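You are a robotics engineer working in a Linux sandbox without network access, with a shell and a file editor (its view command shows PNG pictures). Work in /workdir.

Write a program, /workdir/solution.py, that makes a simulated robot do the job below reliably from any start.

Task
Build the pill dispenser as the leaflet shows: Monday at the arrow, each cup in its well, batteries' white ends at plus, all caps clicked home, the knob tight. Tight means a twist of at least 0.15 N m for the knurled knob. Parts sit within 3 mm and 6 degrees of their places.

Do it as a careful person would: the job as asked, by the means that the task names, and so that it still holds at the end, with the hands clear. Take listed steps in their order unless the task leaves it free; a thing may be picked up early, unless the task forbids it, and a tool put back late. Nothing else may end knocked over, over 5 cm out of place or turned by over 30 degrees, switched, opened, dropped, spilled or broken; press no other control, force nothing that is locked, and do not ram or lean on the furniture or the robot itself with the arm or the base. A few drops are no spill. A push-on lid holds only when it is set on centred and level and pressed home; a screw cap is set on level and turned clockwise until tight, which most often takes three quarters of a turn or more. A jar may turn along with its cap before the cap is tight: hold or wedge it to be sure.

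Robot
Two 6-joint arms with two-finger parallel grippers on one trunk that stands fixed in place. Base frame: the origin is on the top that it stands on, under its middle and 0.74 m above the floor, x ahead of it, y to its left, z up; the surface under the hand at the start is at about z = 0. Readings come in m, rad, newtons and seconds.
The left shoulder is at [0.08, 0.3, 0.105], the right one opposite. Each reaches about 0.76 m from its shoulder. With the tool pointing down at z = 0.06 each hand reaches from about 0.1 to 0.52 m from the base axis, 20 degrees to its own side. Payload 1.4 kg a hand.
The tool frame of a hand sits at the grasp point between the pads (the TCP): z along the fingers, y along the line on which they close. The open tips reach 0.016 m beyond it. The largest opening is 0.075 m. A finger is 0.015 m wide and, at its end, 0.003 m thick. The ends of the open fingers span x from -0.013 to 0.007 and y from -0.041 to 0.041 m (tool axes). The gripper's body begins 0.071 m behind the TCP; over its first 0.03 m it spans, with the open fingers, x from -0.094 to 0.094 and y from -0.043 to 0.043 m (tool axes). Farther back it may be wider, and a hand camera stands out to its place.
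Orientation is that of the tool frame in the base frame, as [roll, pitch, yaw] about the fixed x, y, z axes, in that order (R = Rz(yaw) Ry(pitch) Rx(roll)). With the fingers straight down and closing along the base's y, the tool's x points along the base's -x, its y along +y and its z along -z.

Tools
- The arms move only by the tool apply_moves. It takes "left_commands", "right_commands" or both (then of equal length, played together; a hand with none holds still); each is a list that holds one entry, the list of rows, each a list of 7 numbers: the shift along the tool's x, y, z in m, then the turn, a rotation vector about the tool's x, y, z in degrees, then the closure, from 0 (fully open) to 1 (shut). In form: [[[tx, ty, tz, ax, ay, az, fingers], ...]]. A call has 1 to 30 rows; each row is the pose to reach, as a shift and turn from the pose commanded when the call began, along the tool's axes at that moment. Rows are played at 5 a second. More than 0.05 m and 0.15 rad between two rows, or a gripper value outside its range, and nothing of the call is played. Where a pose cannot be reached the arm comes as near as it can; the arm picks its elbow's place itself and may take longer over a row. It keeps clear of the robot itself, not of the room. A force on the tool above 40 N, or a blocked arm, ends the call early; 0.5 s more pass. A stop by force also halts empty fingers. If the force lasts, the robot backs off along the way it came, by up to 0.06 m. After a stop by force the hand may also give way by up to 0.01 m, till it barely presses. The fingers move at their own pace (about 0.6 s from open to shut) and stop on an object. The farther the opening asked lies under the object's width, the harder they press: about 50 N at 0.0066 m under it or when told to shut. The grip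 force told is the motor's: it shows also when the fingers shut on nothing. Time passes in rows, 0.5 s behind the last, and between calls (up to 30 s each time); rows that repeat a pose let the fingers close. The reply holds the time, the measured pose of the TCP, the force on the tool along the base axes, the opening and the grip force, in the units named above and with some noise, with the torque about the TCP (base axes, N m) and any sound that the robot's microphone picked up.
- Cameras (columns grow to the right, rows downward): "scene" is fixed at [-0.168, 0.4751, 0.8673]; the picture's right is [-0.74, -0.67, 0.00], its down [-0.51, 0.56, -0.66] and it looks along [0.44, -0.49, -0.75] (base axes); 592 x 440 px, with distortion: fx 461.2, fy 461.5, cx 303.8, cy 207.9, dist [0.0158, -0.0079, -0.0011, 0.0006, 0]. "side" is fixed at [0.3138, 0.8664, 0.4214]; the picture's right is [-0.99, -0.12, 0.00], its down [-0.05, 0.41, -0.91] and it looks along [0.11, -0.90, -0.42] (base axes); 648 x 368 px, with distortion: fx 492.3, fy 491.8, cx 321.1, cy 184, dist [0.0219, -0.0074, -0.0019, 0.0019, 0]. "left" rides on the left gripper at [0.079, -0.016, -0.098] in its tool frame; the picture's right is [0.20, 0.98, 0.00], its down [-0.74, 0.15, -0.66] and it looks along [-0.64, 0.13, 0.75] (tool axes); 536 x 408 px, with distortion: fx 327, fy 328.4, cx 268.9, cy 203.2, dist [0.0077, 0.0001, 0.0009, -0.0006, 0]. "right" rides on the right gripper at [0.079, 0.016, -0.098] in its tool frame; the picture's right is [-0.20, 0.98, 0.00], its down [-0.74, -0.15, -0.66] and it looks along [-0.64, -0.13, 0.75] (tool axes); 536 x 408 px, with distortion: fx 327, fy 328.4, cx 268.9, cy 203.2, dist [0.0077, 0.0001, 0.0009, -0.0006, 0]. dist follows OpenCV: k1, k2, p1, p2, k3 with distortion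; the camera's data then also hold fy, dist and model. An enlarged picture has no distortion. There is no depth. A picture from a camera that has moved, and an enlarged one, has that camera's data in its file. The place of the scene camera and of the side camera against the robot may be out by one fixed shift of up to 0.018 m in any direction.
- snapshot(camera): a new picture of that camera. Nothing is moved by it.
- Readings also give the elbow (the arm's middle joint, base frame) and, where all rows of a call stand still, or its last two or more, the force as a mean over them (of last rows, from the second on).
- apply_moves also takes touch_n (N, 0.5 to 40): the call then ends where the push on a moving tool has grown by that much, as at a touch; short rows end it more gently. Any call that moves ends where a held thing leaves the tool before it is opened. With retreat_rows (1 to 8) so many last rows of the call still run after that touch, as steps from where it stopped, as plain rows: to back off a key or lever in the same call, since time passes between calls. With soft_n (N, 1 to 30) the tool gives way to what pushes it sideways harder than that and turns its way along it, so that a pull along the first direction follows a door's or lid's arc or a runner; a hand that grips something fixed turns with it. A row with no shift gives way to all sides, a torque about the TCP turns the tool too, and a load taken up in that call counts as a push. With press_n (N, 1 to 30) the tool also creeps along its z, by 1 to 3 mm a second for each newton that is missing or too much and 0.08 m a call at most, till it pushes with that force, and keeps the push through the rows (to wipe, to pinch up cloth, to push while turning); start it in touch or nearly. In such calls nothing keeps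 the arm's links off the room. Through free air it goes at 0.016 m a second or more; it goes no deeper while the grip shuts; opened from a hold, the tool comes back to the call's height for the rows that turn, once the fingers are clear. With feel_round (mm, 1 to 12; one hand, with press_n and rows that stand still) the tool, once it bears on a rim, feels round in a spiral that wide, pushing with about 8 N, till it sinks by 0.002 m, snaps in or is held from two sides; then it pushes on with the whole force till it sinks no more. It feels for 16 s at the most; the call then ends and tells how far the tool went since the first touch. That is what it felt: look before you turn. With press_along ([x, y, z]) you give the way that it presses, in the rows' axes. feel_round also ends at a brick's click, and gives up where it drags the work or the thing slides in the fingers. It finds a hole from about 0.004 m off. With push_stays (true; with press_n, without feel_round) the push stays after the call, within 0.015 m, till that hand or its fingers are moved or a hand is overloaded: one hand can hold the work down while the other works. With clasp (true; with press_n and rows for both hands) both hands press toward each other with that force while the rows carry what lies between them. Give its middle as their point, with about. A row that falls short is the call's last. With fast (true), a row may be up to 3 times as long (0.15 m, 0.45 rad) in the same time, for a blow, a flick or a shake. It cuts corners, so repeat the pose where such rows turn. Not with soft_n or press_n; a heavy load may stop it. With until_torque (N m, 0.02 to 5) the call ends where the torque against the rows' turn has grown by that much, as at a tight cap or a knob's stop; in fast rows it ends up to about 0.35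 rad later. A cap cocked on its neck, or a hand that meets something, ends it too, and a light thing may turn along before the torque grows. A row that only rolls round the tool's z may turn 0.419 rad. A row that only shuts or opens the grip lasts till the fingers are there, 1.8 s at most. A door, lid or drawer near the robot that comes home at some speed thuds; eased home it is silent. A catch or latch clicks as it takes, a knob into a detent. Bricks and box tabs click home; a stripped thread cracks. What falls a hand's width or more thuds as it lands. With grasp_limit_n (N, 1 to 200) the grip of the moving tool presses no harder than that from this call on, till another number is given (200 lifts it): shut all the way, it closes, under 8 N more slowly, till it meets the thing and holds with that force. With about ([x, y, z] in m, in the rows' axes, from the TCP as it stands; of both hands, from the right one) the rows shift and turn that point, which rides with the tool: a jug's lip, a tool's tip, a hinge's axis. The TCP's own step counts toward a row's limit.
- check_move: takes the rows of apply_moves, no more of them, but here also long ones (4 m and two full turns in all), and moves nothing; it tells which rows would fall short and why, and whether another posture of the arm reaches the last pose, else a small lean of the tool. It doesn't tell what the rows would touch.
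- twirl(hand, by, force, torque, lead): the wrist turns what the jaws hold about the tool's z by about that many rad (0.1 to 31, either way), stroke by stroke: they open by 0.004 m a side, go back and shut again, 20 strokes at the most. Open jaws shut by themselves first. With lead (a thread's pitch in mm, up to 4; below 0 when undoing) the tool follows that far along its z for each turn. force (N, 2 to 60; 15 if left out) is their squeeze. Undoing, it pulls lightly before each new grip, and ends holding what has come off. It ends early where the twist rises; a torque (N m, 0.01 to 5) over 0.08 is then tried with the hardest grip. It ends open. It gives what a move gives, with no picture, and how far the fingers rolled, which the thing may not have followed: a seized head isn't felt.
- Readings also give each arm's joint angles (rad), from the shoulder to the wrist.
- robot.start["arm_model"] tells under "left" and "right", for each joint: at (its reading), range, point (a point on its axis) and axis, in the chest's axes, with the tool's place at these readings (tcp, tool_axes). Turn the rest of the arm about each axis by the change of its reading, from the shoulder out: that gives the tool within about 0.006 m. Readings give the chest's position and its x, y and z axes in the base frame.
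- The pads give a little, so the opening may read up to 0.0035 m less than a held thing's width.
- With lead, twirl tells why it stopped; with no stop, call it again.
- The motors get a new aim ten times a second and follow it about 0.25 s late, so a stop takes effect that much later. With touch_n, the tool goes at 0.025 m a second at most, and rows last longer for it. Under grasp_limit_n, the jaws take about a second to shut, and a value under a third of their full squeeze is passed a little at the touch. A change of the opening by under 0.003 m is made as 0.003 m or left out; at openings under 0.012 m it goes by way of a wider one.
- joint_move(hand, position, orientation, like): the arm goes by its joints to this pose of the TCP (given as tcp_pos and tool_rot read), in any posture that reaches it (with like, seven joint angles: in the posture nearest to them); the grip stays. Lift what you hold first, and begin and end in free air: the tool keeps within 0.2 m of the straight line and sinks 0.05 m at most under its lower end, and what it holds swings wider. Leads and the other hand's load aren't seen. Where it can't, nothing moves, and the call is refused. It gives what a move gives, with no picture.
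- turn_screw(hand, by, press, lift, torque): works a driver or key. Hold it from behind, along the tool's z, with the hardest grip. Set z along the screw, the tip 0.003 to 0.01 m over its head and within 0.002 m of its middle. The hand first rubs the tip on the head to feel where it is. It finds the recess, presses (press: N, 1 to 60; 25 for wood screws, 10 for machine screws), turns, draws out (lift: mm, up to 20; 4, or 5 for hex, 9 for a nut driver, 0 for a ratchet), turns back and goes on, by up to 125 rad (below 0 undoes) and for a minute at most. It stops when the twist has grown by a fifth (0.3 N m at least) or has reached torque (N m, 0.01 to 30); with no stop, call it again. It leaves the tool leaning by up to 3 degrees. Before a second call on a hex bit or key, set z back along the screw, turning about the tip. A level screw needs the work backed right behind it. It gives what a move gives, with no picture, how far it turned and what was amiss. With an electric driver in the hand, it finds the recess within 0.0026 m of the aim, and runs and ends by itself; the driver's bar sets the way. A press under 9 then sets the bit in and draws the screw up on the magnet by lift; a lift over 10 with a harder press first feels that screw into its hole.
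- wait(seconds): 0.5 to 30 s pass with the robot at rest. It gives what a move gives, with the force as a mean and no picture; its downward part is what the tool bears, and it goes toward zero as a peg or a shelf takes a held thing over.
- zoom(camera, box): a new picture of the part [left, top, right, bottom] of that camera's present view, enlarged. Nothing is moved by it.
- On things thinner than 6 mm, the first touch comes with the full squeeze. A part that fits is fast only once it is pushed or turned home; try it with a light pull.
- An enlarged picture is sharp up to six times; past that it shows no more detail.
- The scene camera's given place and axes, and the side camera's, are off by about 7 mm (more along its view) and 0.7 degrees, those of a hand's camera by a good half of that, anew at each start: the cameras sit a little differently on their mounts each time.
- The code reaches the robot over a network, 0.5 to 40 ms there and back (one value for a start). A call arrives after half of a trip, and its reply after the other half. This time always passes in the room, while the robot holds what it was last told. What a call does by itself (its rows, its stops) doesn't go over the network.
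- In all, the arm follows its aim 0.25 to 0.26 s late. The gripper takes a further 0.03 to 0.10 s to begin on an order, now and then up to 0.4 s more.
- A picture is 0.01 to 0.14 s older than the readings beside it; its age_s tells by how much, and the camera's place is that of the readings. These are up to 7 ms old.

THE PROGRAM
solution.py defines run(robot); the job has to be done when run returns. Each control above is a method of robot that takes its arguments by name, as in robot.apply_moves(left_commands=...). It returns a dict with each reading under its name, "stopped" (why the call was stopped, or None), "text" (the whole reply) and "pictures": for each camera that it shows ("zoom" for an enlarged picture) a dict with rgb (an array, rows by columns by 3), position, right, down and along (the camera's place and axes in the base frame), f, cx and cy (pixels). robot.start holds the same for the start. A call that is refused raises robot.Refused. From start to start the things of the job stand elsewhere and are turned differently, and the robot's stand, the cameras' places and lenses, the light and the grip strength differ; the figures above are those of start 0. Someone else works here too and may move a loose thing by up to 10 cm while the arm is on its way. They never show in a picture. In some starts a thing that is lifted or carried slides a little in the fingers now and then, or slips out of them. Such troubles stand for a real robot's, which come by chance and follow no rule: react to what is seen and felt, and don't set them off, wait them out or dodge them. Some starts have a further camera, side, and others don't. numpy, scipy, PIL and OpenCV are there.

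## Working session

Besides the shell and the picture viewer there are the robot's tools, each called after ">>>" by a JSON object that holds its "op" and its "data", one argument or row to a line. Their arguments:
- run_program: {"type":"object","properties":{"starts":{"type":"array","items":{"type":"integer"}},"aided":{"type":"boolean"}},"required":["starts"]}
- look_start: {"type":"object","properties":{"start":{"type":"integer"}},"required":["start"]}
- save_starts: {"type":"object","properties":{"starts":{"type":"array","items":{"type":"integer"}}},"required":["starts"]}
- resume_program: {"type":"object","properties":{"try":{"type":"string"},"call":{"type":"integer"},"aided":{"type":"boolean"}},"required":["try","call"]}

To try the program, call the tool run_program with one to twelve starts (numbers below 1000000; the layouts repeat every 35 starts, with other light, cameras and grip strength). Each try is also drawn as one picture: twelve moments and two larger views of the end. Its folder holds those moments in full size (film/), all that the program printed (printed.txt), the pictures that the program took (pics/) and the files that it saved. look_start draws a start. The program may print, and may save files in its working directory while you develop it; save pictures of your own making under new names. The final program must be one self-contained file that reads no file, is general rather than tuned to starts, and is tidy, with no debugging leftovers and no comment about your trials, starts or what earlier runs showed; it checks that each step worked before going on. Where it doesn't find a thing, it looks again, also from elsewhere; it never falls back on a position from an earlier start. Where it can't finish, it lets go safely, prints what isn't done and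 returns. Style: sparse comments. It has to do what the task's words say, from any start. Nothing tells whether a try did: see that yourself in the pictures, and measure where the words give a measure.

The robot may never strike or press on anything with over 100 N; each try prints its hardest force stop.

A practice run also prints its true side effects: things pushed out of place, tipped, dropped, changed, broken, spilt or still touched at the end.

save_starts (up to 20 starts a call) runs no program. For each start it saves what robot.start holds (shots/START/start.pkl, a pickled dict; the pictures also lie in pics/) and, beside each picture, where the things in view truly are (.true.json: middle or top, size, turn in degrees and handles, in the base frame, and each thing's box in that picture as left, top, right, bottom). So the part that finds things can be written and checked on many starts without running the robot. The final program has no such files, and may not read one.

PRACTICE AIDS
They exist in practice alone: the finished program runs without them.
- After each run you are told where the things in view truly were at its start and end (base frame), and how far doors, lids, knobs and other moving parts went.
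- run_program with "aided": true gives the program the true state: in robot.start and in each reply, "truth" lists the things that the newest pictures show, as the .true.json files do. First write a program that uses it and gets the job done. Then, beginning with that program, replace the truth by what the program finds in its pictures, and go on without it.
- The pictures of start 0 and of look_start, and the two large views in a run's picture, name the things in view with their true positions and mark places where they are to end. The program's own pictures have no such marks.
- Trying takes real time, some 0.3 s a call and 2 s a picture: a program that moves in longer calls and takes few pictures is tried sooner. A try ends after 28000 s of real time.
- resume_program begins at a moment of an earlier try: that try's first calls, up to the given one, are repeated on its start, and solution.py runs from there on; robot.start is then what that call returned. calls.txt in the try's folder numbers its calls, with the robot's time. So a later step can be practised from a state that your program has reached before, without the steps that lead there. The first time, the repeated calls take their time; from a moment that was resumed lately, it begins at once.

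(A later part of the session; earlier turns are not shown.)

```bash
cd /workdir; cat src/50_arm.py
```

```text
# ---------------------------------------------------------------- the arms

FLIP = np.diag([-1.0, 1.0, -1.0])
WRIST = np.array([0.044, 0.0, 0.1663])
LOW = np.array([-2.583, -1.535, 0.58, -1.535, 0.6, -2.059])
HIGH = np.array([3.019, 2.059, 3.0, 1.535, 2.55, 2.059])
UPPER, FORE, FORE_UP, LINK = 0.264, np.hypot(0.245, 0.06), np.arctan2(0.06, 0.245), 0.074
OPEN = 0.075
STIFFNESS = np.array([80, 80, 80, 10, 10, 10])  # of the joints, in N m per rad
FRICTION = np.array([3.5, 7, 7, 5.5, 5, 4.5]) * 0.001  # by how much they usually trail their aim

# Joint offsets, the sag of two wrist joints, a shift of the whole arm and a last tweak of the camera's mount
USUAL = np.r_[np.zeros(6), -5.2 * DEG, -10 * DEG, np.zeros(9)]
SPREAD = np.r_[np.array([0.8, 0.6, 0.6, 3.5, 3, 2, 1.2, 2.5]) * DEG, [25 * MM] * 3, [0.4 * MM] * 3, [0.35 * DEG] * 3]

# Balls (x, y, z, radius) round one finger, y from its pad, and round the rest of the hand
FINGER = np.array([(1, 2, 12, 5), (-4, 2, 8, 5), (2, 2.5, 4, 6), (-10, 2.5, -2, 7), (1, 3, -8, 8), (-21, 4, -15, 9),
                   (0, 6, -26, 11), (-35, 7, -28, 13), (-58, 9, -42, 16), (-85, 9, -51, 16), (-28, 9, -48, 16),
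                   (0, 9, -48, 16)]) * MM
PALM = np.array([(x, y, -72, 26) for x in (-80, -44, -6) for y in (-26, 26)]
                + [(-44, 0, -105, 42), (-44, 0, -145, 46), (84, -14, -108, 31), (35, -7, -112, 24)]) * MM
BULK = np.r_[7:12, 19:24 + len(PALM)]  # those of a hand's balls that have no business near the table
# Balls round the arm: how far along its skeleton, and radius in mm
LIMBS = np.array([(0.4, 42), (0.7, 42), (1, 56), (2, 50), (2.25, 42), (2.5, 40), (2.75, 42), (3, 52), (4, 56), (5, 46)])
FINGER_HULL = np.array([(x, y, z) for xs, ys, z in (((-7, 5), (-0.5, 4), 17), ((-31, 9), (-0.5, 10), -20),
                                                    ((-100, 14), (-0.5, 24), -55)) for x in xs for y in ys]) * MM


def tool(p, yaw=0.0, tilt=0.0):
    """The tool at p, pointing down but for a tilt toward the heading `yaw`."""
    return frame(rz(yaw) @ ry(-np.asarray(tilt, float)) @ FLIP, p)


def skeleton(side, q):
    """The places of the shoulder, the elbow, the forearm's two ends, the wrist and its motor, and the tool's pose."""
    q = np.moveaxis(q, -1, 0)
    slope, pitch = q[1] + q[2] - np.pi / 2, q[1] + q[2] + q[3] - np.pi
    leans = vector(0, q[1], slope, slope + np.pi / 2, pitch + np.pi, pitch + np.pi / 2)
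    lengths = [0, UPPER, 0.06, 0.245, LINK, 0.072]
    r, z = 0.02 + np.cumsum(lengths * np.sin(leans), -1), 0.105 + np.cumsum(lengths * np.cos(leans), -1)
    heading = -side * q[0]
    joints = vector(0.06 + r * np.cos(heading)[..., None], 0.3 * side + r * np.sin(heading)[..., None], z)
    R = rz(heading) @ ry(pitch) @ rx(side * (q[4] - np.pi / 2)) @ rz(side * q[5]) @ FLIP
    return joints, frame(R, joints[..., 4, :] + R @ WRIST)


def solve(side, T):
    """The joint angles for a pose of the tool; nan where it is too far."""
    x, y, z = np.moveaxis(apply(T, -WRIST) - [0.06, 0.3 * side, 0.105], -1, 0)
    heading = np.arctan2(y, x)
    M = rz(-heading) @ T[..., :3, :3] @ FLIP
    pitch, lean = np.arctan2(M[..., 0, 2], M[..., 2, 2]), -np.arcsin(np.clip(M[..., 1, 2], -1, 1))
    r, z = np.hypot(x, y) - 0.02 + LINK * np.sin(pitch), z + LINK * np.cos(pitch)
    with np.errstate(invalid='ignore'):
        bend = np.arccos((r * r + z * z - UPPER ** 2 - FORE ** 2) / (2 * UPPER * FORE))
    shoulder = np.arctan2(r, z) - np.arctan2(FORE * np.sin(bend), UPPER + FORE * np.cos(bend))
    return vector(-side * heading, shoulder, bend + FORE_UP, pitch + np.pi - shoulder - bend - FORE_UP,
                  np.pi / 2 + side * lean, side * np.arctan2(M[..., 1, 0], M[..., 1, 1]))


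class Arm:
    """One arm with its camera. Joint angles are always as read; poses are true ones, as far as `bias` knows them."""

    def __init__(self, robot, hand):
        self.robot, self.hand, self.side = robot, hand, 1 if hand == 'left' else -1
        self.foot = np.array([0.06, 0.3 * self.side, 0.0])
        self.bias, self.closure = USUAL.copy(), 0.0
        self.load = self.grip = self.choice = self.other = None
        self.finger_views, self.clicks, self.stopped, self.cut_short = [], 0, False, False
        self.shunned = []  # (pose of the tool, cost) where it was refused or had no luck
        self.lag = np.array([[3, 9, 7, 5, 3, 4], [2, 7, 7, 6, 2, 2]]) * 0.001
        self.begin(robot.start)
        self.lens = robot.start['pictures'].get(hand) or robot.snapshot(camera=hand)['pictures'][hand]
        self.nominal_mount = self.finger_mount = inv(self.reading) @ camera_of(self.lens)
        self.bias[8:11] -= self.drift(self.bias)

    def take(self, reply):
        R = Rotation.from_euler('xyz', reply[self.hand + '_tool_rot']).as_matrix()
        self.reading = frame(R, reply[self.hand + '_tcp_pos'])
        self.q, self.gap = solve(self.side, self.reading), reply[self.hand + '_finger_gap']

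    def begin(self, reply):
        """At the start and after a stop, the pose that the robot commands is about the one that it reads."""
        self.take(reply)
        self.command, self.unsure = self.reading, 0.7

    def catch_up(self, before):
        """Corrects the pose thought to be commanded by where a free move from `before` has ended."""
        way = np.clip((self.aim - before) / 0.03, -1, 1)
        lead = np.clip((self.aim - self.q) / FRICTION, 2 * np.maximum(way, 0) - 1, 2 * np.minimum(way, 0) + 1) * FRICTION
        self.command = skeleton(self.side, self.aim + self.unsure * (self.q + lead - self.aim))[1]
        self.unsure = max(0.65 * self.unsure, 0.1)

    def bend(self, q, bias):
        """By how much the true joint angles differ from those read."""
        joints, T = skeleton(self.side, q)
        heading, pitch = -self.side * q[..., 0], q[..., 1:4].sum(-1) - np.pi
        weight = apply(T, np.array([-0.03, 0, -0.11]))
        axes = rz(heading)[..., 1], self.side * (rz(heading) @ ry(pitch))[..., 0]
        levers = weight + 0.44 * joints[..., 4, :] - 1.44 * joints[..., 3, :], weight - joints[..., 4, :]
        sag = [np.cross(axis, lever)[..., 2] for axis, lever in zip(axes, levers)]
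        return bias[:6] + vector(0, 0, 0, bias[6] * sag[0], bias[7] * sag[1], 0)

    def pose_at(self, q, bias=None):
        bias = self.bias if bias is None else bias
        return shift(*bias[8:11]) @ skeleton(self.side, q + self.bend(q, bias))[1]

    def drift(self, bias):
        """The error of the TCP's reading straight ahead of the arm, where it is known to be small."""
        ahead = tool(self.foot + [0.336, 0, 0.12])
        return (self.pose_at(solve(self.side, ahead), bias) - ahead)[:3, 3]

    def joints_for(self, T):
        q = solve(self.side, shift(*-self.bias[8:11]) @ T)
        return q - self.bend(q - self.bias[:6], self.bias)

    def room(self, q):
        """How far the joints are from their ends."""
        both = np.stack([q, q + self.bias[:6]])
        return np.nan_to_num(np.minimum(both - LOW, HIGH - both).min((0, -1)), nan=-1)

    def reluctance(self, T):
        """The cost of coming back to about where it went wrong before."""
        return sum(np.where((norm((T - bad)[..., :3, 3]) < 0.015) & (norm(norm((T - bad)[..., :3, :3])) < 0.3), cost, 0)
                   for bad, cost in self.shunned)

    def heading(self, p):
        return np.arctan2(p[..., 1] - self.foot[1], p[..., 0] - self.foot[0])

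    @property
    def pose(self):
        return self.pose_at(self.q)

    def mount(self, bias=None):
        return nudged(np.eye(4), (self.bias if bias is None else bias)[11:]) @ self.finger_mount

    def find_fingers(self, picture):
        """Learns where the camera sits on the hand from the open fingers in its pictures."""
        self.finger_views.append(View(picture, self.nominal_mount))
        fingers, doubt = finger_model(self.gap), leeway(np.eye(4), self.nominal_mount, [3] * 3, [0.3] * 3)
        fit = Fit(self.finger_views, fingers, np.eye(4), doubt, reach=24)
        fit = Fit(self.finger_views, fingers, np.eye(4), doubt, reach=8, start=fit.T)
        self.finger_mount = inv(fit.T) @ self.nominal_mount

    def balls(self, q, gap, load=None):
        """Centres and radii of balls round the fingers, the rest of the hand, the load and the arm."""
        joints, T = skeleton(self.side, q + self.bend(q, self.bias))
        finger = FINGER + [0, gap / 2, 0, 0]
        hand = np.concatenate([finger, finger * [1, -1, 1, 1], PALM * [1, self.side, 1, 1]] + ([] if load is None else [load]))
        limbs = np.maximum(1 - abs(LIMBS[:, :1] - np.arange(6)), 0) @ joints
        return np.concatenate([apply(T, hand[:, :3]), limbs], -2) + self.bias[8:11], np.r_[hand[:, 3], LIMBS[:, 1] * MM]

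    def commands(self, path, closure):
        steps = between(np.eye(4), inv(self.command) @ skeleton(self.side, path)[1])
        for before, turn in zip(steps[:, 3:], steps[1:, 3:]):
            if norm(turn - before) > np.pi:  # past half a turn: go on the same way round
                turn -= 2 * np.pi * unit(turn)
        return {self.hand + '_commands': [np.c_[steps[:, :3], steps[:, 3:] / DEG, np.full(len(steps), closure)].tolist()]}

    def refusals(self, path, gap=None):
        """The numbers of the rows, of 30 at most, that the robot would not reach."""
        reply = self.robot.check_move(**self.commands(path, self.closure if gap is None else 1 - gap / OPEN))
        listed = re.search(r'fall short: row ([\d, ]+)', reply['text'])
        return [int(row) - 1 for row in re.findall(r'\d+', listed[1])] if listed else []

    def play(self, path, gap=None, **options):
        """Runs through rows of joint angles, up to the last that is in reach."""
        if gap is not None:
            self.closure = float(np.clip(1 - gap / OPEN, 0, 1))
        for batch in np.split(np.asarray(path), range(30, len(path), 30)):
            refused = self.refusals(batch) if abs(batch - self.aim).max() > 1e-6 else []
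            count = max(set(range(-1, len(batch))) - set(refused)) + 1
            whole, batch = count == len(batch), batch[:count] if count else self.aim[None]
            reply = self.robot.apply_moves(**self.commands(batch, self.closure), **options)
            self.take(reply)
            self.clicks += any(sound in reply['text'].partition('heard')[2] for sound in ('snap', 'click'))
            self.stopped, self.cut_short = bool(reply['stopped']), bool(reply['stopped']) or not whole
            self.command = skeleton(self.side, batch[-1])[1]
            if self.stopped:
                self.begin(reply)
                self.other.begin(reply)
            if self.load and not self.load.home and self.gap < self.load.width - 6 * MM:
                part, self.load = self.load, None
                part.place = levelled(self.pose @ self.grip)
                raise Lost(part)
            if self.cut_short:
                break

    @property
    def aim(self):
        return solve(self.side, self.command)

    def rows_to(self, goal, start=None, step=0.042):
        """Rows along a straight line in joint space, none longer than a row may be."""
        start = self.aim if start is None else start
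        fine = skeleton(self.side, np.linspace(start, goal, 25))[1]
        moves = between(fine[:-1], fine[1:])
        count = int(24 * max(norm(moves[:, :3]).max() / step, norm(moves[:, 3:]).max() / 0.135)) + 1
        return np.linspace(start, goal, count + 1)[1:]

    def follow(self, poses, free=False, force=0.0, **options):
        """Runs through true poses, each joint's aim led by as much as its friction makes it trail."""
        path = self.joints_for(np.asarray(poses))
        if not (path[:, 2] > FORE_UP + 0.1).all():
            raise NoWay('out of reach')
        way = np.clip(np.diff(path, axis=0, prepend=[self.q]) / 0.001, -1, 1)
        which = (way > 0).astype(int), np.arange(6)
        aims = path + way * self.lag[which] + self.give(path, force)
        self.play(np.concatenate([self.rows_to(aim, before) for aim, before in zip(aims, [self.aim, *aims])]), **options)
        if free and not self.cut_short:
            last = which[0][-1], which[1]
            self.lag[last] = np.clip(self.lag[last] + 0.5 * way[-1] * (path[-1] - self.q), -0.006, 0.024)

    def glide(self, T, step=0.015, **options):
        """Moves the tool straight to T; returns by how much the pads are short of it."""
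        move = between(self.pose, T)
        count = int(max(norm(move[:3]) / step, norm(move[3:]) / 0.1)) + 1
        self.follow(nudged(self.pose, np.arange(1, count + 1)[:, None] / count * move), **options)
        return apply(T, PINCH) - apply(self.pose, PINCH)

    def give(self, q, force):
        """How far the soft joints must be aimed past q for the pads to push straight down with that force."""
        height = lambda q: apply(skeleton(self.side, q)[1], PINCH)[..., 2]
        return -force * (height(q[..., None, :] + 1e-4 * np.eye(6)) - height(q)[..., None]) / 1e-4 / STIFFNESS

    def push(self, force):
        """Presses straight down from where the tool is, and eases off again."""
        start, give = self.q, self.give(self.q, force)
        give += np.clip(give / 0.01, -1, 1) * self.lag.mean(0)
        self.play(start + give * np.minimum(np.linspace(0.2, 1.3, 7), 1)[:, None])
        self.play(np.linspace(self.aim, self.q, 4)[1:])

    def set_gap(self, gap, **options):
        self.play([self.aim], gap, **options)

    def view(self, points=None):
        """A picture from the hand's camera, enlarged to just hold these points."""
        size = np.array(self.lens['rgb'].shape[1::-1])
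        low, high = np.zeros(2), size
        if points is not None:
            pixels = np.clip(Camera(self.lens, self.pose @ self.mount()).pixel(points), 0, size)
            span = size * np.clip((np.ptp(pixels, axis=0) / size).max(), 0.25, 1)
            low = np.clip((pixels.min(0) + pixels.max(0) - span) / 2, 0, size - span)
            high = low + span
        corners = np.r_[low, high].round().astype(int).tolist()
        return self.view_of(self.robot.zoom(camera=self.hand, box=corners)['pictures']['zoom'])

    def view_of(self, picture):
        self.reading = camera_of(picture) @ inv(self.nominal_mount)
        self.q = solve(self.side, self.reading)
        view = View(picture, self.pose @ self.mount())
        view.arm, view.q, view.hand = self, self.q, self.pose
        for s, part in itertools.product((-1, 1), (np.s_[:8], np.s_[4:])):
            view.hide(apply(self.pose, (FINGER_HULL[part] + [0, self.gap / 2, 0]) * [1, s, 1]), 1.2 * MM)
        view.hide(apply(self.pose, np.array(list(itertools.product((-95, 8), (-70, 70), (-54, -75)))) * MM), 1.2 * MM)
        return view
```

```bash
cd /workdir; cat src/60_plan.py
```

```text
# ---------------------------------------------------------------- planning

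YAWS = np.arange(36) * 10 * DEG
TILTS = np.array([-36, -28, -20, -10, 0, 6, 12, 20, 28, 36, 44, 52]) * DEG
PINCH = np.array([0, 0, 0.011])  # where the pads meet a part, in the tool frame
SWINGS = shift(z=0.011) @ tool((0, 0, 0), YAWS[:, None], np.linspace(44, -32, 13) * DEG) @ shift(*-PINCH)
MARGIN = 0.02
HOVER = 0.045
SPINDLE = 0.1


def grasps(part):
    """Poses of the tool on a part, by yaw and tilt."""
    G = tool((0, 0, 0), YAWS[:, None], TILTS)
    height = part.tip + 5 * MM + 3 * MM * abs(np.sin(TILTS))
    return shift(z=height) @ G @ shift(*-PINCH)


def opening(part, spare=22 * MM):
    return min(part.width + (min(spare, 11 * MM) if part.carrier else spare), OPEN)


def makeshift_grasps(part):
    """Yields grips that only do for moving a part: poses of the tool, their costs, the opening and the width held."""
    sides = [(90, part.width, part.length), (0, part.length, part.width)] if part.ways else [(0, part.width, part.width)]
    for (side, width, length), skew in itertools.product(sides, (0, -10, 10, -20, 20, -40, 40) if part.ways else (0,)):
        slope, reach = np.tan(abs(skew) * DEG), length / 2 - 8 * MM
        gap = width * np.hypot(1, slope) + 12 * MM * slope + 11 * MM
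        if gap > OPEN + MM or width / 2 * slope > length / 2 - 2 * MM:
            continue
        yaws = side * DEG + np.array([0, np.pi]) if part.ways else YAWS
        offsets = (0, -reach, reach) if part.length > part.width and reach > 0 else (0,)
        leans = np.array([0, -1, 1]) * min(15 * DEG, 9 * MM / gap) * (part.radius < 0.06)
        yaw, offset, tilt, lean = (a.ravel() for a in np.meshgrid(yaws, offsets, TILTS, leans))
        height = np.maximum(part.tip, (gap / 2 + 3 * MM) * abs(lean)) + 5 * MM + 3 * MM * abs(np.sin(tilt))
        G = flat(0, 0, yaw, height) @ tool(vector(offset, 0, 0), skew * DEG, tilt) @ frame(rx(lean)) @ shift(*-PINCH)
        yield G, 0.4 * slope + 8 * abs(offset) + abs(lean) + tilt ** 2, min(gap, OPEN), width


class Planner:
    """Knows where things are, and finds grips, views and ways that keep clear of them."""

    def __init__(self, robot):
        self.robot = robot
        self.arms = left, right = Arm(robot, 'left'), Arm(robot, 'right')
        left.other, right.other = right, left
        self.base, self.parts = leaflet_steps()
        self.wheel, self.cover, self.washer, self.knob = self.parts[4], *self.parts[-4:-1]
        self.stand = self.washer.carrier = washer_stand()
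        self.bench, self.room = None, MOUNTINGS
        self.random = np.random.default_rng(0)

    def holder(self, part):
        return next((arm for arm in self.arms if arm.load is part), None)

    def things(self, without=()):
        """The solids of all that is known to stand on the table."""
        left_out = [*without, *(arm.load for arm in self.arms if arm.load)]
        known = [p for p in [self.base, self.stand, *self.parts] if p.pose is not None and not p.on(*left_out)]
        return [solid for part in known for solid in placed(part.solids, part.pose)]

    def whole(self, part):
        """The solids of a part and of all that is on it. Edges under the cover are too faint to go by."""
        if part is self.washer.carrier:
            return part.solids + placed(self.washer.solids, shift(z=STAND))
        solids = part.solids + [s for p in self.parts if p.home and p.host is part for s in placed(self.whole(p), p.place)]
        if part is self.wheel and self.cover.home:
            solids = placed(solids, np.eye(4))
            for solid in solids:
                solid.edges = ''
        return solids

    def obstacles(self, without=()):
        return self.room + self.things(without)

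    def headroom(self, arm, q):
        """How far the hand and its load are above the heights at which moved things might stand."""
        centres, radii = arm.balls(q, OPEN, self.load_balls(arm))
        spindle = 0 if self.base.place is None else norm((centres - self.base.pose[:3, 3])[..., :2]) - radii
        return (centres[..., 2] - radii - np.clip(SPINDLE + 0.11 - spindle, 0.06, SPINDLE + 0.005)).min(-1)

    def clearance(self, arm, q, gap, solids, load=None, other=None, berth=0.022):
        """The least distance of an arm and its load from the solids, itself and the other arm."""
        centres, radii = arm.balls(q, gap, load)
        least = distance_to(solids, centres, 0.09) - radii
        limbs = len(radii) - len(LIMBS)
        least[..., limbs] = 1
        least[..., BULK] = np.minimum(least, centres[..., 2] - radii)[..., BULK]
        far, sizes = arm.other.balls(arm.other.q if other is None else other, OPEN)
        if abs(far[:, 1] - centres[..., 1].mean()).min() < 0.7:
            apart = np.sqrt(np.maximum((centres ** 2).sum(-1)[..., None] + (far ** 2).sum(-1) - 2 * centres @ far.T, 0))
            least = np.minimum(least, (apart - sizes).min(-1) - radii - berth)
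        own = norm(centres[..., :limbs, None, :] - centres[..., None, limbs:limbs + 2, :]).min(-1) - radii[:limbs] - 0.03
        return np.minimum(least.min(-1), own.min(-1))

    @staticmethod
    def load_balls(arm):
        return None if arm.load is None else np.c_[apply(arm.grip, arm.load.balls[:, :3]), arm.load.balls[:, 3]]

    def route(self, arm, goal, gap):
        """Corners, in joint space, of a short way to the goal."""
        ends = np.array([arm.aim, goal])
        clear = partial(self.clearance, arm, gap=gap, solids=self.obstacles() + BERTH, load=self.load_balls(arm))
        end_poses, end_room, end_height = arm.pose_at(ends), clear(ends), self.headroom(arm, ends)

        def passable(a, b):
            q = arm.rows_to(b, a, step=0.015)
            away = arm.pose_at(q)[:, None, :3, 3] - end_poses[:, :3, 3]
            high = self.headroom(arm, q) >= np.minimum((end_height + 0.7 * norm(away[..., :2])).min(1) - 0.012, 0)
            return (high.all() and np.isfinite(arm.reluctance(arm.pose_at(q[norm(away[:, 0]) > 0.02]))).all()
                    and (clear(q) >= np.minimum((end_room + 0.2 * norm(away)).min(1), MARGIN) - 3 * MM).all())

        if passable(*ends):
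            return [goal]
        lifts = np.array([[0, 0, 0, 0, 0, 0], [0, 0, -0.1, 0, 0, 0], [0, 0, -0.2, 0, 0, 0], [0, -0.1, -0.1, 0, 0, 0]])
        raised = arm.joints_for(shift(z=np.array([0, 0.02, 0.04, 0.07])[:, None]) @ end_poses)
        raised = (raised[..., None, :] + lifts).reshape(-1, 6)[2 * len(lifts):]
        folded = vector(np.linspace(ends[0, 0], goal[0], 3)[:, None], [-0.2, -0.55], [1.7, 1.9], 1.35, np.pi / 2, 0)
        for boldness in (0.3, 0.6, 1.0, 1.4, 1.8):
            share = np.clip(self.random.uniform(-0.4, 1.4, (500, 1)), 0, 1)
            q = ends[0] + share * (goal - ends[0]) + self.random.normal(0, boldness, (500, 6)) * [0.15, 0.3, 0.3, 0.25, 0.06, 0.3]
            q = np.r_[raised, folded.reshape(-1, 6), q]
            q = q[(arm.room(q) > 0.04) & (skeleton(arm.side, q)[1][:, 2, 2] < -0.5)]
            nodes = np.r_[ends, q[(clear(q) > 0.75 * MARGIN) & (self.headroom(arm, q) > 0)][:70]]
            lengths = norm((nodes[:, None] - nodes) * [1, 1, 1, 0.8, 0.8, 0.3]) + 0.1
            lengths[0, 1] = lengths[1, 0] = np.inf
            tried = set()
            for _ in range(150):
                before = shortest_path(lengths, indices=0, return_predecessors=True)[1]
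                way = [1]
                while way[-1] > 0:
                    way.append(before[way[-1]])
                if way[-1] < 0:
                    break
                for a, b in zip(way, way[1:]):
                    if (a, b) not in tried and not passable(nodes[b], nodes[a]):
                        lengths[a, b] = lengths[b, a] = np.inf
                        break
                    tried.add((a, b))
                else:
                    return nodes[way[-2::-1]]
        raise NoWay('no clear way')

    def above(self, arm, T, least, gap):
        """The lowest pose over T, at least that far up, that has headroom; else the best that the arm reaches."""
        heights = least + np.arange(-4, 12) * 0.008
        poses = shift(z=heights) @ T
        q = arm.joints_for(poses)
        fine = (arm.room(q) > 0.03) & np.isfinite(arm.reluctance(poses))
        if not fine.any():
            raise NoWay('out of reach')
        heights, poses, q = heights[fine], poses[fine], q[fine]
        clear = self.clearance(arm, q, gap, self.obstacles() + BERTH, self.load_balls(arm))
        merit = 10 * np.minimum(heights, least) + 4 * np.minimum(clear, 0.004) + np.minimum(self.headroom(arm, q), 0.004)
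        return poses[merit.argmax()]

    def travel(self, arm, T, gap=None):
        for _ in range(5):
            corners = [arm.aim, *self.route(arm, arm.joints_for(T), max(arm.gap, gap or 0))]
            rows = np.concatenate([[*arm.rows_to(b, a), b] for a, b in zip(corners, corners[1:])])
            checked = rows[np.unique(np.linspace(0, len(rows) - 1, 30).round().astype(int))]
            refused = [row for row in arm.refusals(checked, gap) if row >= min(2, len(checked) - 1)]
            if not refused:
                arm.play(rows, gap)
                if arm.cut_short:
                    raise Trouble('stopped on the way')
                return arm.catch_up(corners[-2])
            barred = arm.pose_at(checked[refused[0]])
            if norm((barred - arm.pose)[:3, 3]) > 0.03 or not self.withdraw(arm):
                arm.shunned.append((barred, np.inf))
        raise NoWay('no way past the robot itself')

    def withdraw(self, arm):
        """Moves a cramped hand a little up and out from the robot, if there is room."""
        q = arm.joints_for(shift(*0.025 * (UP + unit((arm.pose[:3, 3] - arm.foot) * [1, 1, 0]))) @ arm.pose)
        free = arm.room(q) > 0.03 and self.clearance(arm, q, arm.gap, self.obstacles(), self.load_balls(arm)) > 0
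        if free:
            arm.play(arm.rows_to(q))
        return free and not arm.cut_short

    def resting(self, arm):
        """The joint angles of an arm that is folded, and turned as far from the work as the room allows."""
        heading = arm.side * np.arange(0 if self.bench is None else 70, -21, -10) * DEG
        q = arm.joints_for(tool(arm.foot + vector(0.25 * np.cos(heading), 0.25 * np.sin(heading), 0.17), heading, 15 * DEG))
        return q[np.argmax(np.minimum(self.clearance(arm, q, OPEN, self.room), 0.025))]

    def rest(self, arm):
        T = arm.pose_at(self.resting(arm))
        if norm(between(arm.pose, T)[:3]) > 0.03:
            self.travel(arm, T)

    def give_way(self, arm):
        self.rest(arm.other)

    def effort(self, arm, T, lift, gap, solids, berth=0.022):
        """How awkward it is to come down from `lift` to each of the poses T; inf where the arm can't."""
        q = arm.joints_for(shift(z=np.array([0, 0.4, 1])[:, None] * lift) @ T.reshape(-1, 4, 4))
        room, cost = arm.room(q).min(0), np.full(q.shape[1], np.inf)
        ok = np.flatnonzero(room > 0.045)
        if len(ok):
            clear = self.clearance(arm, q[:, ok], gap, solids, None, self.resting(arm.other), berth).min(0)
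            centres, radii = arm.balls(q[:, ok], gap)
            near = (distance_to(BERTH, centres, 0.08) - radii)[..., :-len(LIMBS)].min((0, 2))
            cramp = np.maximum(q[0, ok, 2] - 2.0, 0) + 25 * np.maximum(0.015 - near, 0)
            cost[ok] = np.where(clear > 0, 0.06 / room[ok] + 0.003 / (abs(clear) + 0.002) + cramp, np.inf)
        return cost.reshape(T.shape[:-2]) + arm.reluctance(T)

    def permits(self, arm, T, lift, gap):
        """Asks the robot whether it would come down to T and push there, also from a little nearer to itself."""
        way = shift(z=np.array([1, 0.66, 0.33, 0]) * lift) @ T
        q, nearer = arm.joints_for(np.array([way, shift(*6 * MM * unit(arm.foot - T[:3, 3])) @ way]))
        rows = np.r_[np.linspace(arm.aim, q[0], 20), q[1:], q[-1:] + arm.give(q[-1], 3), nearer[::-1]]
        refused = [row for row in arm.refusals(rows, gap) if row >= 19]
        only_just = bool(refused) and refused[0] >= 24
        if not refused or only_just and arm.reluctance(T) > 0:
            return True
        arm.shunned.append((T, 0.7 if only_just else np.inf))
        return False

    def grip_costs(self, part, pose, lift, spare):
        """Costs by arm, yaw and tilt of holding the part at this pose."""
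        costs = np.full((2, len(YAWS), len(TILTS)), np.inf)
        yaws = np.arange(9, 45, 36 // (part.ways or 36)) % 36
        T, solids = pose @ grasps(part)[yaws], self.obstacles([part])
        for k, arm in enumerate(self.arms):
            costs[k, yaws] = self.effort(arm, T, lift, opening(part, spare), solids) + 2.5 * (TILTS - 4 * DEG) ** 2
        return costs

    @staticmethod
    def lift_over(part):
        """How far above its seat a part has to come in."""
        threaded = not part.seat[:2, 3].any()
        return SPINDLE + 0.014 - part.seat[2, 3] if threaded else HOVER

    @staticmethod
    def raised(part, pose):
        """That pose, so much higher that fingers which reach below the part are clear of what it lies on."""
        return pose @ shift(z=max(2 * MM - part.tip, 0))

    def seat_costs(self, part):
        costs = self.grip_costs(part, self.raised(part, part.host.pose @ part.seat), self.lift_over(part), 8 * MM)
        return np.max([np.roll(costs, k, 1) for k in range(-3, 4)], 0) if part is self.knob else costs

    def free_spots(self, part):
        """Places on the table where the part can be put down for a new grip, the roomiest near its seat first."""
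        spots = vector(*np.meshgrid(np.arange(0.12, 0.5, 0.025), np.arange(-0.6, 0.6, 0.025)), 0.006).reshape(-1, 3)
        room = distance_to(self.obstacles([part]) + BERTH, spots, part.radius + 0.06) - part.radius
        cost = norm(spots - part.host.pose[:3, 3]) + 0.5 * norm(spots - part.pose[:3, 3]) - 4 * room
        chosen = []
        for spot in spots[np.argsort(cost)][room[np.argsort(cost)] > 0.018]:
            if all(norm(spot - earlier) > 0.06 for earlier in chosen):
                chosen.append(spot)
        return chosen[:16] or [part.pose[:3, 3]]

    def cheapest_move(self, part):
        """The arm, its grip and where the part goes: onto its seat if one grip will do, else onto a free spot."""
        holder = self.holder(part)
        if holder:
            taking = np.full((2, len(YAWS), len(TILTS)), np.inf)
            taking[holder.choice] = 0
        else:
            taking = self.grip_costs(part, self.raised(part, part.pose), HOVER, 22 * MM)
        placing = self.seat_costs(part)
        steps = np.arange(0, 36, 36 // (part.turns or 36))
        turned = np.array([np.roll(placing, -k, 1) for k in steps])
        total = taking + turned
        k, arm, yaw, tilt = np.unravel_index(total.argmin(), total.shape)
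        best = total.min(), arm, yaw, tilt, part.seat @ flat(0, 0, YAWS[steps[k]]), True
        if best[0] > 2.6 and part is not self.washer:
            later = turned.min(0)
            turns = np.arange(0, 9 if part.ways == 4 else 36, 3 if part.ways else 36)
            for spot, turn in itertools.product(self.free_spots(part), turns):
                pose = flat(spot[0], spot[1], YAWS[turn])
                there = self.grip_costs(part, pose, HOVER, 22 * MM)
                for k in range(1 if part.ways else 36):
                    rolled = np.roll(there, -k, 1)
                    total = taking + rolled + (rolled + later).min() + 1.0
                    if total.min() < best[0]:
                        best = (total.min(), *np.unravel_index(total.argmin(), total.shape), pose @ flat(0, 0, YAWS[k]), False)
        cost, *choice, target, final = best
        if not np.isfinite(cost):
            raise NoWay('no grip reaches the ' + part.name)
        return tuple(choice), target, final

    def next_move(self, part):
        """The cheapest move that the robot permits: the arm, where the part goes and whether that is its seat."""
        for _ in range(40):
            choice, target, final = self.cheapest_move(part)
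            arm, G, gap = self.arms[choice[0]], grasps(part)[choice[1:]], opening(part)
            self.give_way(arm)
            end, lift = (self.raised(part, part.host.pose @ target), self.lift_over(part)) if final else (target, HOVER)
            if (arm.load or self.permits(arm, part.pose @ G, HOVER, gap)) and self.permits(arm, end @ G, lift, gap):
                arm.choice = choice
                return arm, target, final
        raise NoWay('no grip reaches the ' + part.name)

    def makeshift_move(self, part):
        """The arm, the grip, its opening and its width for a part that lies too near the robot for a proper grip."""
        solids, options = [solid for solid in self.obstacles([part]) if solid not in FEET], []
        for arm, (G, costs, gap, width) in itertools.product(self.arms, makeshift_grasps(part)):
            costs = costs + self.effort(arm, part.pose @ G, 0.03, gap, solids, -0.01)
            options += [(cost, arm, pose, gap, width) for cost, pose in zip(costs, G) if np.isfinite(cost)]
        first = min(options, key=lambda option: option[0], default=[0, None])[1]
        for _, arm, G, gap, width in sorted(options, key=lambda option: (option[1] is not first, option[0]))[:400]:
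            self.give_way(arm)
            if self.permits(arm, part.pose @ G, 0.03, gap):
                return arm, G, gap, width
        raise NoWay('no grip reaches the ' + part.name)

    def swing_costs(self, part, pose):
        """Costs by arm and yaw of swinging a round part over at this pose."""
        T, solids = pose @ SWINGS[:, ::3], self.obstacles([part])
        return np.array([self.effort(arm, T, 0.03, opening(part), solids).sum(1) for arm in self.arms])

    def swing_move(self, part):
        """The arm, and the tool's poses on the part, for swinging it over where it lies."""
        costs = self.swing_costs(part, part.pose)
        for k, yaw in sorted(zip(*np.nonzero(np.isfinite(costs))), key=lambda choice: costs[choice]):
            self.give_way(self.arms[k])
            if all(self.permits(self.arms[k], part.pose @ SWINGS[yaw, end], 0.03, opening(part)) for end in (0, -1)):
                return self.arms[k], SWINGS[yaw]
        raise NoWay(f'no room to turn the {part.name} over')

    def resting_place(self, arm):
        """A pose on the table in which the arm can put its load down as it holds it."""
        part = arm.load
        spots = np.array(self.free_spots(part))
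        poses = flat(spots[:, :1], spots[:, 1:2], YAWS)
        costs = self.effort(arm, poses @ inv(arm.grip), HOVER, opening(part), self.obstacles() + BERTH)
        costs += 0.05 * np.arange(len(spots))[:, None]
        if part.overturned:
            costs += [[self.swing_costs(part, pose).min()] for pose in poses[:, 0]]
        if not np.isfinite(costs).any():
            raise NoWay('no place to put the ' + part.name + ' down')
        return poses[np.unravel_index(costs.argmin(), costs.shape)]

    def viewpoints(self, arm, point, distances, tilts=(-15, 0, 10, 20, 30), leans=(0,)):
        """Poses of the tool from which its camera looks at the point, and their costs."""
        yaw, tilt, lean, distance = (a.ravel() for a in np.meshgrid(np.arange(-100, 101, 20), tilts, leans, distances))
        T = tool((0, 0, 0), arm.heading(point) + yaw * DEG, tilt * DEG) @ frame(rx(lean * DEG))
        camera = T @ arm.mount()
        T[:, :3, 3] = point - camera[:, :3, 3] - distance[:, None] * (camera[:, :3, :3] @ unit(np.array([0, -0.3, 1])))
        q = arm.joints_for(T)
        keep = (arm.room(q) > 0.06) & (abs(q[:, 0]) < 1.9) & (T[:, 0, 3] > 0.06)
        T, q, distance = T[keep], q[keep], distance[keep]
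        if not len(T):
            return T, distance
        keep = self.clearance(arm, q, OPEN, self.obstacles() + BERTH, self.load_balls(arm), self.resting(arm.other)) > MARGIN
        keep &= (self.headroom(arm, q) > 0) & np.isfinite(arm.reluctance(T))
        slant = 1 - unit(apply(T, arm.mount()[:3, 3]) - point)[:, 2]
        return T[keep], (5 * distance + 2 * slant + 0.05 / arm.room(q))[keep]
```

```bash
cd /workdir; cat src/80_job.py
```

```text
# ---------------------------------------------------------------- the job

TIGHT = 0.25
PITCH = 1.25 * MM
TRIES = 9


class Handler(Searcher):
    """Picks parts up and puts them down."""

    def __init__(self, robot):
        super().__init__(robot)
        self.aimed = None  # the arm that is at work and the pose that it makes for

    def lower(self, arm, T, heights, free=False):
        """Steps down through these heights above T; tells whether it got through them untouched."""
        for height in heights:
            short = arm.glide(shift(z=height) @ T, free=free)
            if free and short[2] < -5 * MM and not arm.cut_short:
                short = arm.glide(shift(z=height - 2 * MM) @ T, free=True) + 2 * MM
            if arm.cut_short or short[2] < (-5 if free else -3.2) * MM:
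                return False
        return True

    def approach(self, arm, T, height):
        """Comes down through free air to that height above T."""
        start = (arm.pose - T)[2, 3] - height
        steps = np.r_[np.arange(start, 0.018, -0.025), [step for step in (0.009, 0.004) if step < start - MM], 0] + height
        if not self.lower(arm, T, steps, free=True):
            raise Trouble('something is in the way')

    @staticmethod
    def centre(arm, T, heights, tolerance):
        """Sinks in small steps, which keep the joints from sticking, till the tool is right over T."""
        for height in heights:
            miss = norm(arm.glide(shift(z=height) @ T, free=True)[:2])
            if miss < tolerance:
                break
        if miss > 4 * MM:
            raise Trouble("the hand doesn't get to its place")

    def rise(self, arm, least):
        """Goes straight up or, where the arm can't, lifts its shoulder."""
        try:
            arm.glide(self.above(arm, arm.pose, least, arm.gap))
        except NoWay:
            arm.play(arm.rows_to(arm.q - [0, least / norm((arm.pose[:3, 3] - arm.foot)[:2]), 0, 0, 0, 0]))

    def sight_part(self, arm, part, mm, height):
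        """Looks at a part that is to be gripped; returns its pose as this arm has to reckon with it."""
        thing = self.base if part.home else part.carrier or part
        guess = shift(z=height) @ thing.pose
        view = arm.view(thing.hull(guess, 3 * mm * MM + 4 * MM))
        degrees = 0.01 if not thing.turns else 1 if part is self.cover else mm
        fit = self.refit(arm, [view], thing, guess, mm, degrees, min(mm, 3))
        if fit.count < 20:
            raise Trouble(f'the {thing.name} is hidden')
        if fit.score < 0.28:
            raise Lost(thing)
        thing.place = levelled(fit.T, thing.place[2, 3])
        part.overturned = thing is self.knob and self.shows_bore(view, fit.T)
        if part.carrier and self.refit(arm, [view], part, fit.T @ shift(z=STAND), 2, 0.01).score < 0.18:
            part.place, part.carrier = thing.place, None
            raise Lost(part)
        return shift(z=(fit.T - thing.place)[2, 3]) @ part.pose

    @staticmethod
    def shut(arm, part, width, slack=2.5 * MM):
        arm.play([arm.q])
        arm.set_gap(0, grasp_limit_n=part.squeeze)
        if abs(arm.gap - width + 1.2 * MM) > slack:
            raise Trouble('missed the ' + part.name)

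    @staticmethod
    def squared(part, pose, hand):
        """The pose that a part takes when the pads have turned it to face them."""
        axis, pinch = hand[:3, 1], shift(*apply(hand, PINCH))
        sides = np.r_[pose[:3, :2].T, -pose[:3, :2].T] if part.ways else unit(axis[None] * [1, 1, 0])
        turn = np.cross(sides[(sides @ axis).argmax()], axis)
        return nudged(pinch, np.r_[0, 0, 0, unit(turn) * np.arcsin(norm(turn))]) @ inv(pinch) @ pose

    def grasp(self, arm, part, makeshift=None):
        G, gap, width = makeshift or (grasps(part)[arm.choice[1:]], opening(part), part.width)
        self.aimed = arm, part.pose @ G
        self.travel(arm, self.above(arm, part.pose @ G, HOVER, gap), gap)
        pose = self.sight_part(arm, part, 6, 0)
        if part.overturned and not makeshift:
            raise Trouble(f'the {part.name} lies upside down')
        self.approach(arm, pose @ G, min(part.height - part.tip, 0.016) + 0.004)
        pose = self.sight_part(arm, part, 2.1, (pose - part.pose)[2, 3])
        self.approach(arm, pose @ G, 1.5 * MM)
        self.centre(arm, pose @ G, np.array([1, 0.5, 0]) * MM, 1 * MM)
        self.shut(arm, part, width, (5 if makeshift else 2.5) * MM)
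        view = arm.view(part.hull(pose, 0.02 if makeshift else 0.008))
        if makeshift:
            pose = self.squared(part, pose, view.hand)
        pose = shift(*-(inv(view.hand) @ pose)[1, 3] * view.hand[:3, 1]) @ pose
        degrees = 0.01 if not part.turns else 0.7 if part is self.cover else 2
        flimsy = part is self.washer
        fit = self.refit(arm, [view], part, pose, 2.1 if makeshift or flimsy else 0.3, degrees, 0.3, 3 if flimsy else 0.1)
        arm.load, arm.grip = part, inv(view.hand) @ fit.T
        if part.carrier:
            part.place, part.carrier = part.pose, None

    def put_down(self, arm, pose):
        part, T = arm.load, pose @ inv(arm.grip)
        self.travel(arm, self.above(arm, T, HOVER, arm.gap))
        self.sight_grip(arm, arm.view(part.hull(arm.pose @ arm.grip, 0.012)))
        T = pose @ inv(arm.grip)
        self.approach(arm, T, 0.01)
        self.lower(arm, T, np.arange(7.5, -13, -2.5) * MM)
        part.place = levelled(arm.pose @ arm.grip)
        self.let_go(arm, 22 * MM)

    @staticmethod
    def release(arm, spare):
        arm.play([arm.q])
        arm.load = None
        arm.set_gap(min(arm.gap + 1 * MM + spare, OPEN))

    def let_go(self, arm, spare):
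        self.release(arm, spare)
        self.rise(arm, HOVER)

    def roll_over(self, part):
        """Rights a round part in two swings, between which it stands on its rim between the open fingers."""
        arm, swing = self.swing_move(part)
        arm.choice = None
        self.grasp(arm, part, (swing[0], opening(part), part.width))
        for on_rim in (False, True):
            path = flat(*apply(arm.pose, PINCH)[:2], yaw_of(part.pose)) @ swing
            if on_rim:
                arm.follow(shift(z=3 * MM) @ path[::-1])
                self.shut(arm, part, part.width, 5 * MM)
            arm.follow(shift(z=0.015) @ path)
            self.lower(arm, path[-1], np.arange(12, -4, -2.5) * MM)
            self.release(arm, 14 * MM)
        part.overturned = False
        self.rise(arm, HOVER)

    def take_anyhow(self, part):
        """Takes a part, or keeps it, in a grip that only does for moving it to a better place."""
        arm = self.holder(part)
        if not arm:
            arm, *makeshift = self.makeshift_move(part)
            self.grasp(arm, part, makeshift)
        arm.choice = None
        self.rise(arm, HOVER)

    def fetch(self, part):
        """Takes a part in a grip that also does for its seat; returns the arm and the part's place on its host."""
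        for _ in range(5):
            arm = self.holder(part)
            if arm and arm.choice is None:
                self.put_down(arm, self.resting_place(arm))
            if part is self.cover and not self.holder(part):
                self.inspect(part)
            if part is self.washer and not (part.carrier or self.holder(part)):
                part.tip = -1.5 * MM  # off its stand, it is pinched with the fingertips on what it lies on
            try:
                if part.overturned:
                    self.roll_over(part)
                arm, target, final = self.next_move(part)
            except NoWay:
                if part is self.washer:
                    raise
                self.take_anyhow(part)
                continue
            if arm.load is None:
                self.grasp(arm, part)
                self.rise(arm, HOVER)
            if final:
                return arm, target
            self.put_down(arm, target)
        raise Trouble('no grip brings the ' + part.name + ' to its seat')

    def back_off(self):
        """Lifts both hands clear of what they were at."""
        for arm in self.arms:
            if arm.load and arm.load.home:
                arm.load = None
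            if self.headroom(arm, arm.q) < 0:
                arm.play([arm.q], None if arm.load or arm.gap < 5 * MM else min(arm.gap + 8 * MM, OPEN))
                self.rise(arm, HOVER)


class Job(Handler):
    """Puts the parts together."""

    def sight_host(self, arm, views, host, guess, mm):
        """Fits what a part is built onto; returns its pose as this arm has to reckon with it."""
        fit = self.refit(arm, views, host, guess, mm, 1.5 if host is self.base else 3, 3 if mm > 2 else 1)
        if fit.count < 40:
            return guess
        if fit.score < 0.25:
            raise Lost(self.base)
        if host is not self.base:
            play = (4.5 if host is not self.cover else 1) * DEG
            host.place = host.seat @ flat(0, 0, np.clip(yaw_of(inv(self.base.pose) @ fit.T), -play, play))
        self.base.place = levelled(fit.T if host is self.base else fit.T @ inv(host.place))
        return fit.T

    def sight_seat(self, arm, target, seat, mm):
        """Looks at the held part and its host; returns the seat's pose."""
        part = arm.load
        both = np.r_[part.hull(seat, 0.02), part.hull(arm.pose @ arm.grip, 0.005)]
        views = [arm.view()] + ([arm.view(both)] if part.radius < 0.05 else [])
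        self.sight_grip(arm, views[-1])
        return self.sight_host(arm, views, part.host, levelled(seat, seat[2, 3]) @ inv(target), mm) @ target

    def insert(self, arm, target):
        """Brings the held part down into its seat; returns the seat's pose."""
        part = arm.load
        seat = part.host.pose @ target
        self.aimed = arm, self.raised(part, seat) @ grasps(part)[arm.choice[1:]]
        self.travel(arm, self.above(arm, seat @ inv(arm.grip), self.lift_over(part), arm.gap))
        seat = self.sight_seat(arm, target, seat, 4)
        # What a single camera misjudges most is distance, so later tries go mainly farther and nearer.
        for aside in np.array([(0, 0), (0, 0), (-1.8, 0), (1.8, 0), (-3.5, 0), (0, 1.8), (0, -1.8), (3.5, 0)]) * MM:
            self.approach(arm, seat @ inv(arm.grip), part.entry + 0.004)
            seat = self.sight_seat(arm, target, seat, 1.5)
            T = shift(*aside @ unit(arm.pose[:2, :2].T)) @ seat @ inv(arm.grip)
            self.centre(arm, T, np.array([3, 2.5, 2, 1.5]) * MM + part.entry, 0.55 * MM)
            self.lower(arm, T, np.arange(part.entry - 1 * MM, part.proud - 7 * MM, -2.5 * MM))
            if part is self.cover and self.height_over(arm, seat) < 9 * MM:
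                self.wiggle(arm, seat)
            if self.is_seated(arm, seat):
                seat = self.sight_seat(arm, target, seat, 1)
                if self.is_seated(arm, seat) and (not part.snaps or self.snap(arm)):
                    return seat
            arm.glide(shift(z=part.entry + 0.012) @ T)
        arm.choice = None
        raise InVain(f"the {part.name} doesn't go in")

    def wiggle(self, arm, seat):
        """Turns the held part to and fro under a light push, so that its tab drops between the keys."""
        for turns in ((0, 4), (4, -4), (-4, 0)):
            height = self.height_over(arm, seat) - 1 * MM
            arm.follow(seat @ flat(0, 0, np.linspace(*turns, 9) * DEG, height) @ inv(arm.grip), force=4)

    @staticmethod
    def height_over(arm, seat):
        return (inv(seat) @ arm.pose @ arm.grip)[2, 3]

    def is_seated(self, arm, seat):
        part, off = arm.load, (inv(seat) @ arm.pose @ arm.grip)[:3, 3]
        return norm(off[:2]) < 4.5 * MM and -6 * MM < off[2] < part.proud + (3.5 if part.snaps else 2.5) * MM

    def snap(self, arm):
        clicks = arm.clicks
        for force in (12, 18, 25, 32):
            arm.push(force)
            if arm.clicks > clicks:
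                return True
        return False

    def shows_at(self, arm, view, part, pose, least):
        fit = self.refit(arm, [view], part, pose, 1.5, 2 if part.turns else 0.01, 1.5)
        return fit.score > least and norm(between(pose, fit.T)[:3]) < 4.5 * MM

    def is_there(self, part):
        """Whether a fresh look shows a part at its place on the base."""
        place = inv(self.base.pose) @ part.pose
        arm, view = self.look_at(part)
        return self.shows_at(arm, view, part, self.sight_host(arm, [view], self.base, self.base.pose, 4) @ place, 0.3)

    def stays(self, arm, part, seat):
        """Whether a part that was let go is seen in its seat, by this hand or in a second look."""
        return self.shows_at(arm, arm.view(part.hull(seat, 0.02)), part, seat, 0.4) or self.is_there(part)

    def look_in_seat(self, part):
        """Looks for a part that was lost over its seat. All but the washer are taken out again, to be set in properly."""
        seat = part.host.pose @ part.seat @ shift(z=0 if part is self.washer else part.proud)
        if part.place is not None and norm((part.place - seat)[:2, 3]) < 0.03:
            part.place = seat
            if self.is_there(part):
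                self.lost.discard(part)
                if part is self.washer:
                    part.place, part.home = part.seat, True

    def is_keyed(self):
        """Whether the cover is seen turned as the keys on the base want it."""
        arm, view = self.look_at(self.cover)
        seat = self.sight_host(arm, [view], self.base, self.base.pose, 4) @ self.cover.seat
        return abs(yaw_of(inv(seat) @ self.turn_cover(arm, view, seat).T)) < 6 * DEG

    def set_in(self, part):
        self.locate(part.carrier or part)
        arm, target = self.fetch(part)
        seat = self.insert(arm, target)
        part.place, part.home = target, True
        if part is self.knob:
            part.place = target @ shift(z=part.proud)
            return
        self.let_go(arm, 8 * MM)
        if not part.snaps and not self.stays(arm, part, seat):
            part.place, part.home = levelled(seat), False
            raise Lost(part)

    def fit_in(self, part):
        self.locate(self.base)
        if part in self.lost:
            self.look_in_seat(part)
        if not part.home:
            self.set_in(part)
        if part is self.cover and not self.is_keyed():
            part.place, part.home = part.pose, False
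            raise Trouble("the cover's tab is not between its keys")

    def tighten(self, knob):
        """Turns the knob home stroke by stroke, about the stud whatever the tool's tilt, till it twice resists."""
        arm = self.holder(knob)
        if not arm:
            self.locate(self.base)
            costs = self.seat_costs(knob)
            choice = np.unravel_index(costs.argmin(), costs.shape)
            arm = self.arms[choice[0]]
            arm.choice = choice
            self.give_way(arm)
            self.grasp(arm, knob)
        gap, held = opening(knob, 12 * MM), arm.pose @ arm.grip
        proud, turns = (knob.place - knob.seat)[2, 3], np.arange(-12, 13) * 0.12
        poses = levelled(held, held[2, 3] - proud) @ flat(0, 0, turns) @ inv(arm.grip)
        fine = np.isfinite(self.effort(arm, shift(z=proud) @ poses, 0.02, gap, self.obstacles()))
        low, high = 13 - np.argmin(np.r_[fine[12::-1], False]), 11 + np.argmin(np.r_[fine[12:], False])
        poses, stroke, stops = poses[min(low, 10):max(high, 14) + 1], poses[min(low, 10):12], 0
        for _ in range(70):
            before = arm.pose
            arm.follow(shift(z=proud) @ stroke[::-1], force=3, until_torque=TIGHT)
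            proud = max(proud - PITCH * abs(yaw_of(arm.pose @ inv(before))) / (2 * np.pi), 0)
            knob.place, stops = knob.seat @ shift(z=proud), stops + 1 if arm.stopped else 0
            if stops == 2:
                self.let_go(arm, 12 * MM)
                return
            at = abs(yaw_of(poses @ inv(arm.pose))).argmin()
            arm.play([arm.q])
            arm.set_gap(gap)
            arm.follow(shift(z=proud) @ poses[[*range(at, len(poses)), -1]], free=True)
            self.shut(arm, knob, knob.width)
            stroke = poses[:-1]
        raise Trouble("the knob doesn't get tight")

    def persist(self, step, *parts):
        """Does a step, and where it fails tries again from fresh looks; returns the last trouble if all tries fail."""
        troubles = []
        for arm in self.arms:
            arm.shunned = []
        while len(troubles) < TRIES and sum(isinstance(trouble, InVain) for trouble in troubles) < 3:
            try:
                if troubles:
                    self.recover(troubles[-1], regrip=len(troubles) % 3 == 0)
                self.aimed = None
                return step(*parts)
            except (Trouble, self.robot.Refused, ValueError, IndexError) as error:
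                troubles.append(error)
        return troubles[-1]

    def recover(self, trouble, regrip):
        if isinstance(trouble, Lost):
            self.lost.add(trouble.part)
        elif self.aimed:
            self.aimed[0].shunned.append((self.aimed[1], 0.5))
        self.back_off()
        for arm in self.arms:
            if regrip:
                arm.choice = None

    def steps(self):
        """What is to be done, as (words, method, parts)."""
        yield 'find the parts', self.survey, ()
        for part in self.parts:
            yield 'fit the ' + part.name, self.fit_in, (part,)
            if part is self.knob:
                yield 'tighten the knob', self.tighten, (part,)

    def stand_down(self):
        """Puts down what is still held and takes the hands away."""
        self.back_off()
        for arm in self.arms:
            if arm.load:
                self.give_way(arm)
                self.put_down(arm, self.resting_place(arm))
        for arm in self.arms:
            self.rest(arm)


def run(robot):
    job = Job(robot)
    steps = list(job.steps())
    for number, (_, step, parts) in enumerate(steps):
        if trouble := job.persist(step, *parts):
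            print(f'Gave up, as {trouble}. Not done:', ', '.join(words for words, _, _ in steps[number:]))
            break
    if trouble := job.persist(job.stand_down):
        print(f'The hands are not clear, as {trouble}.')
```

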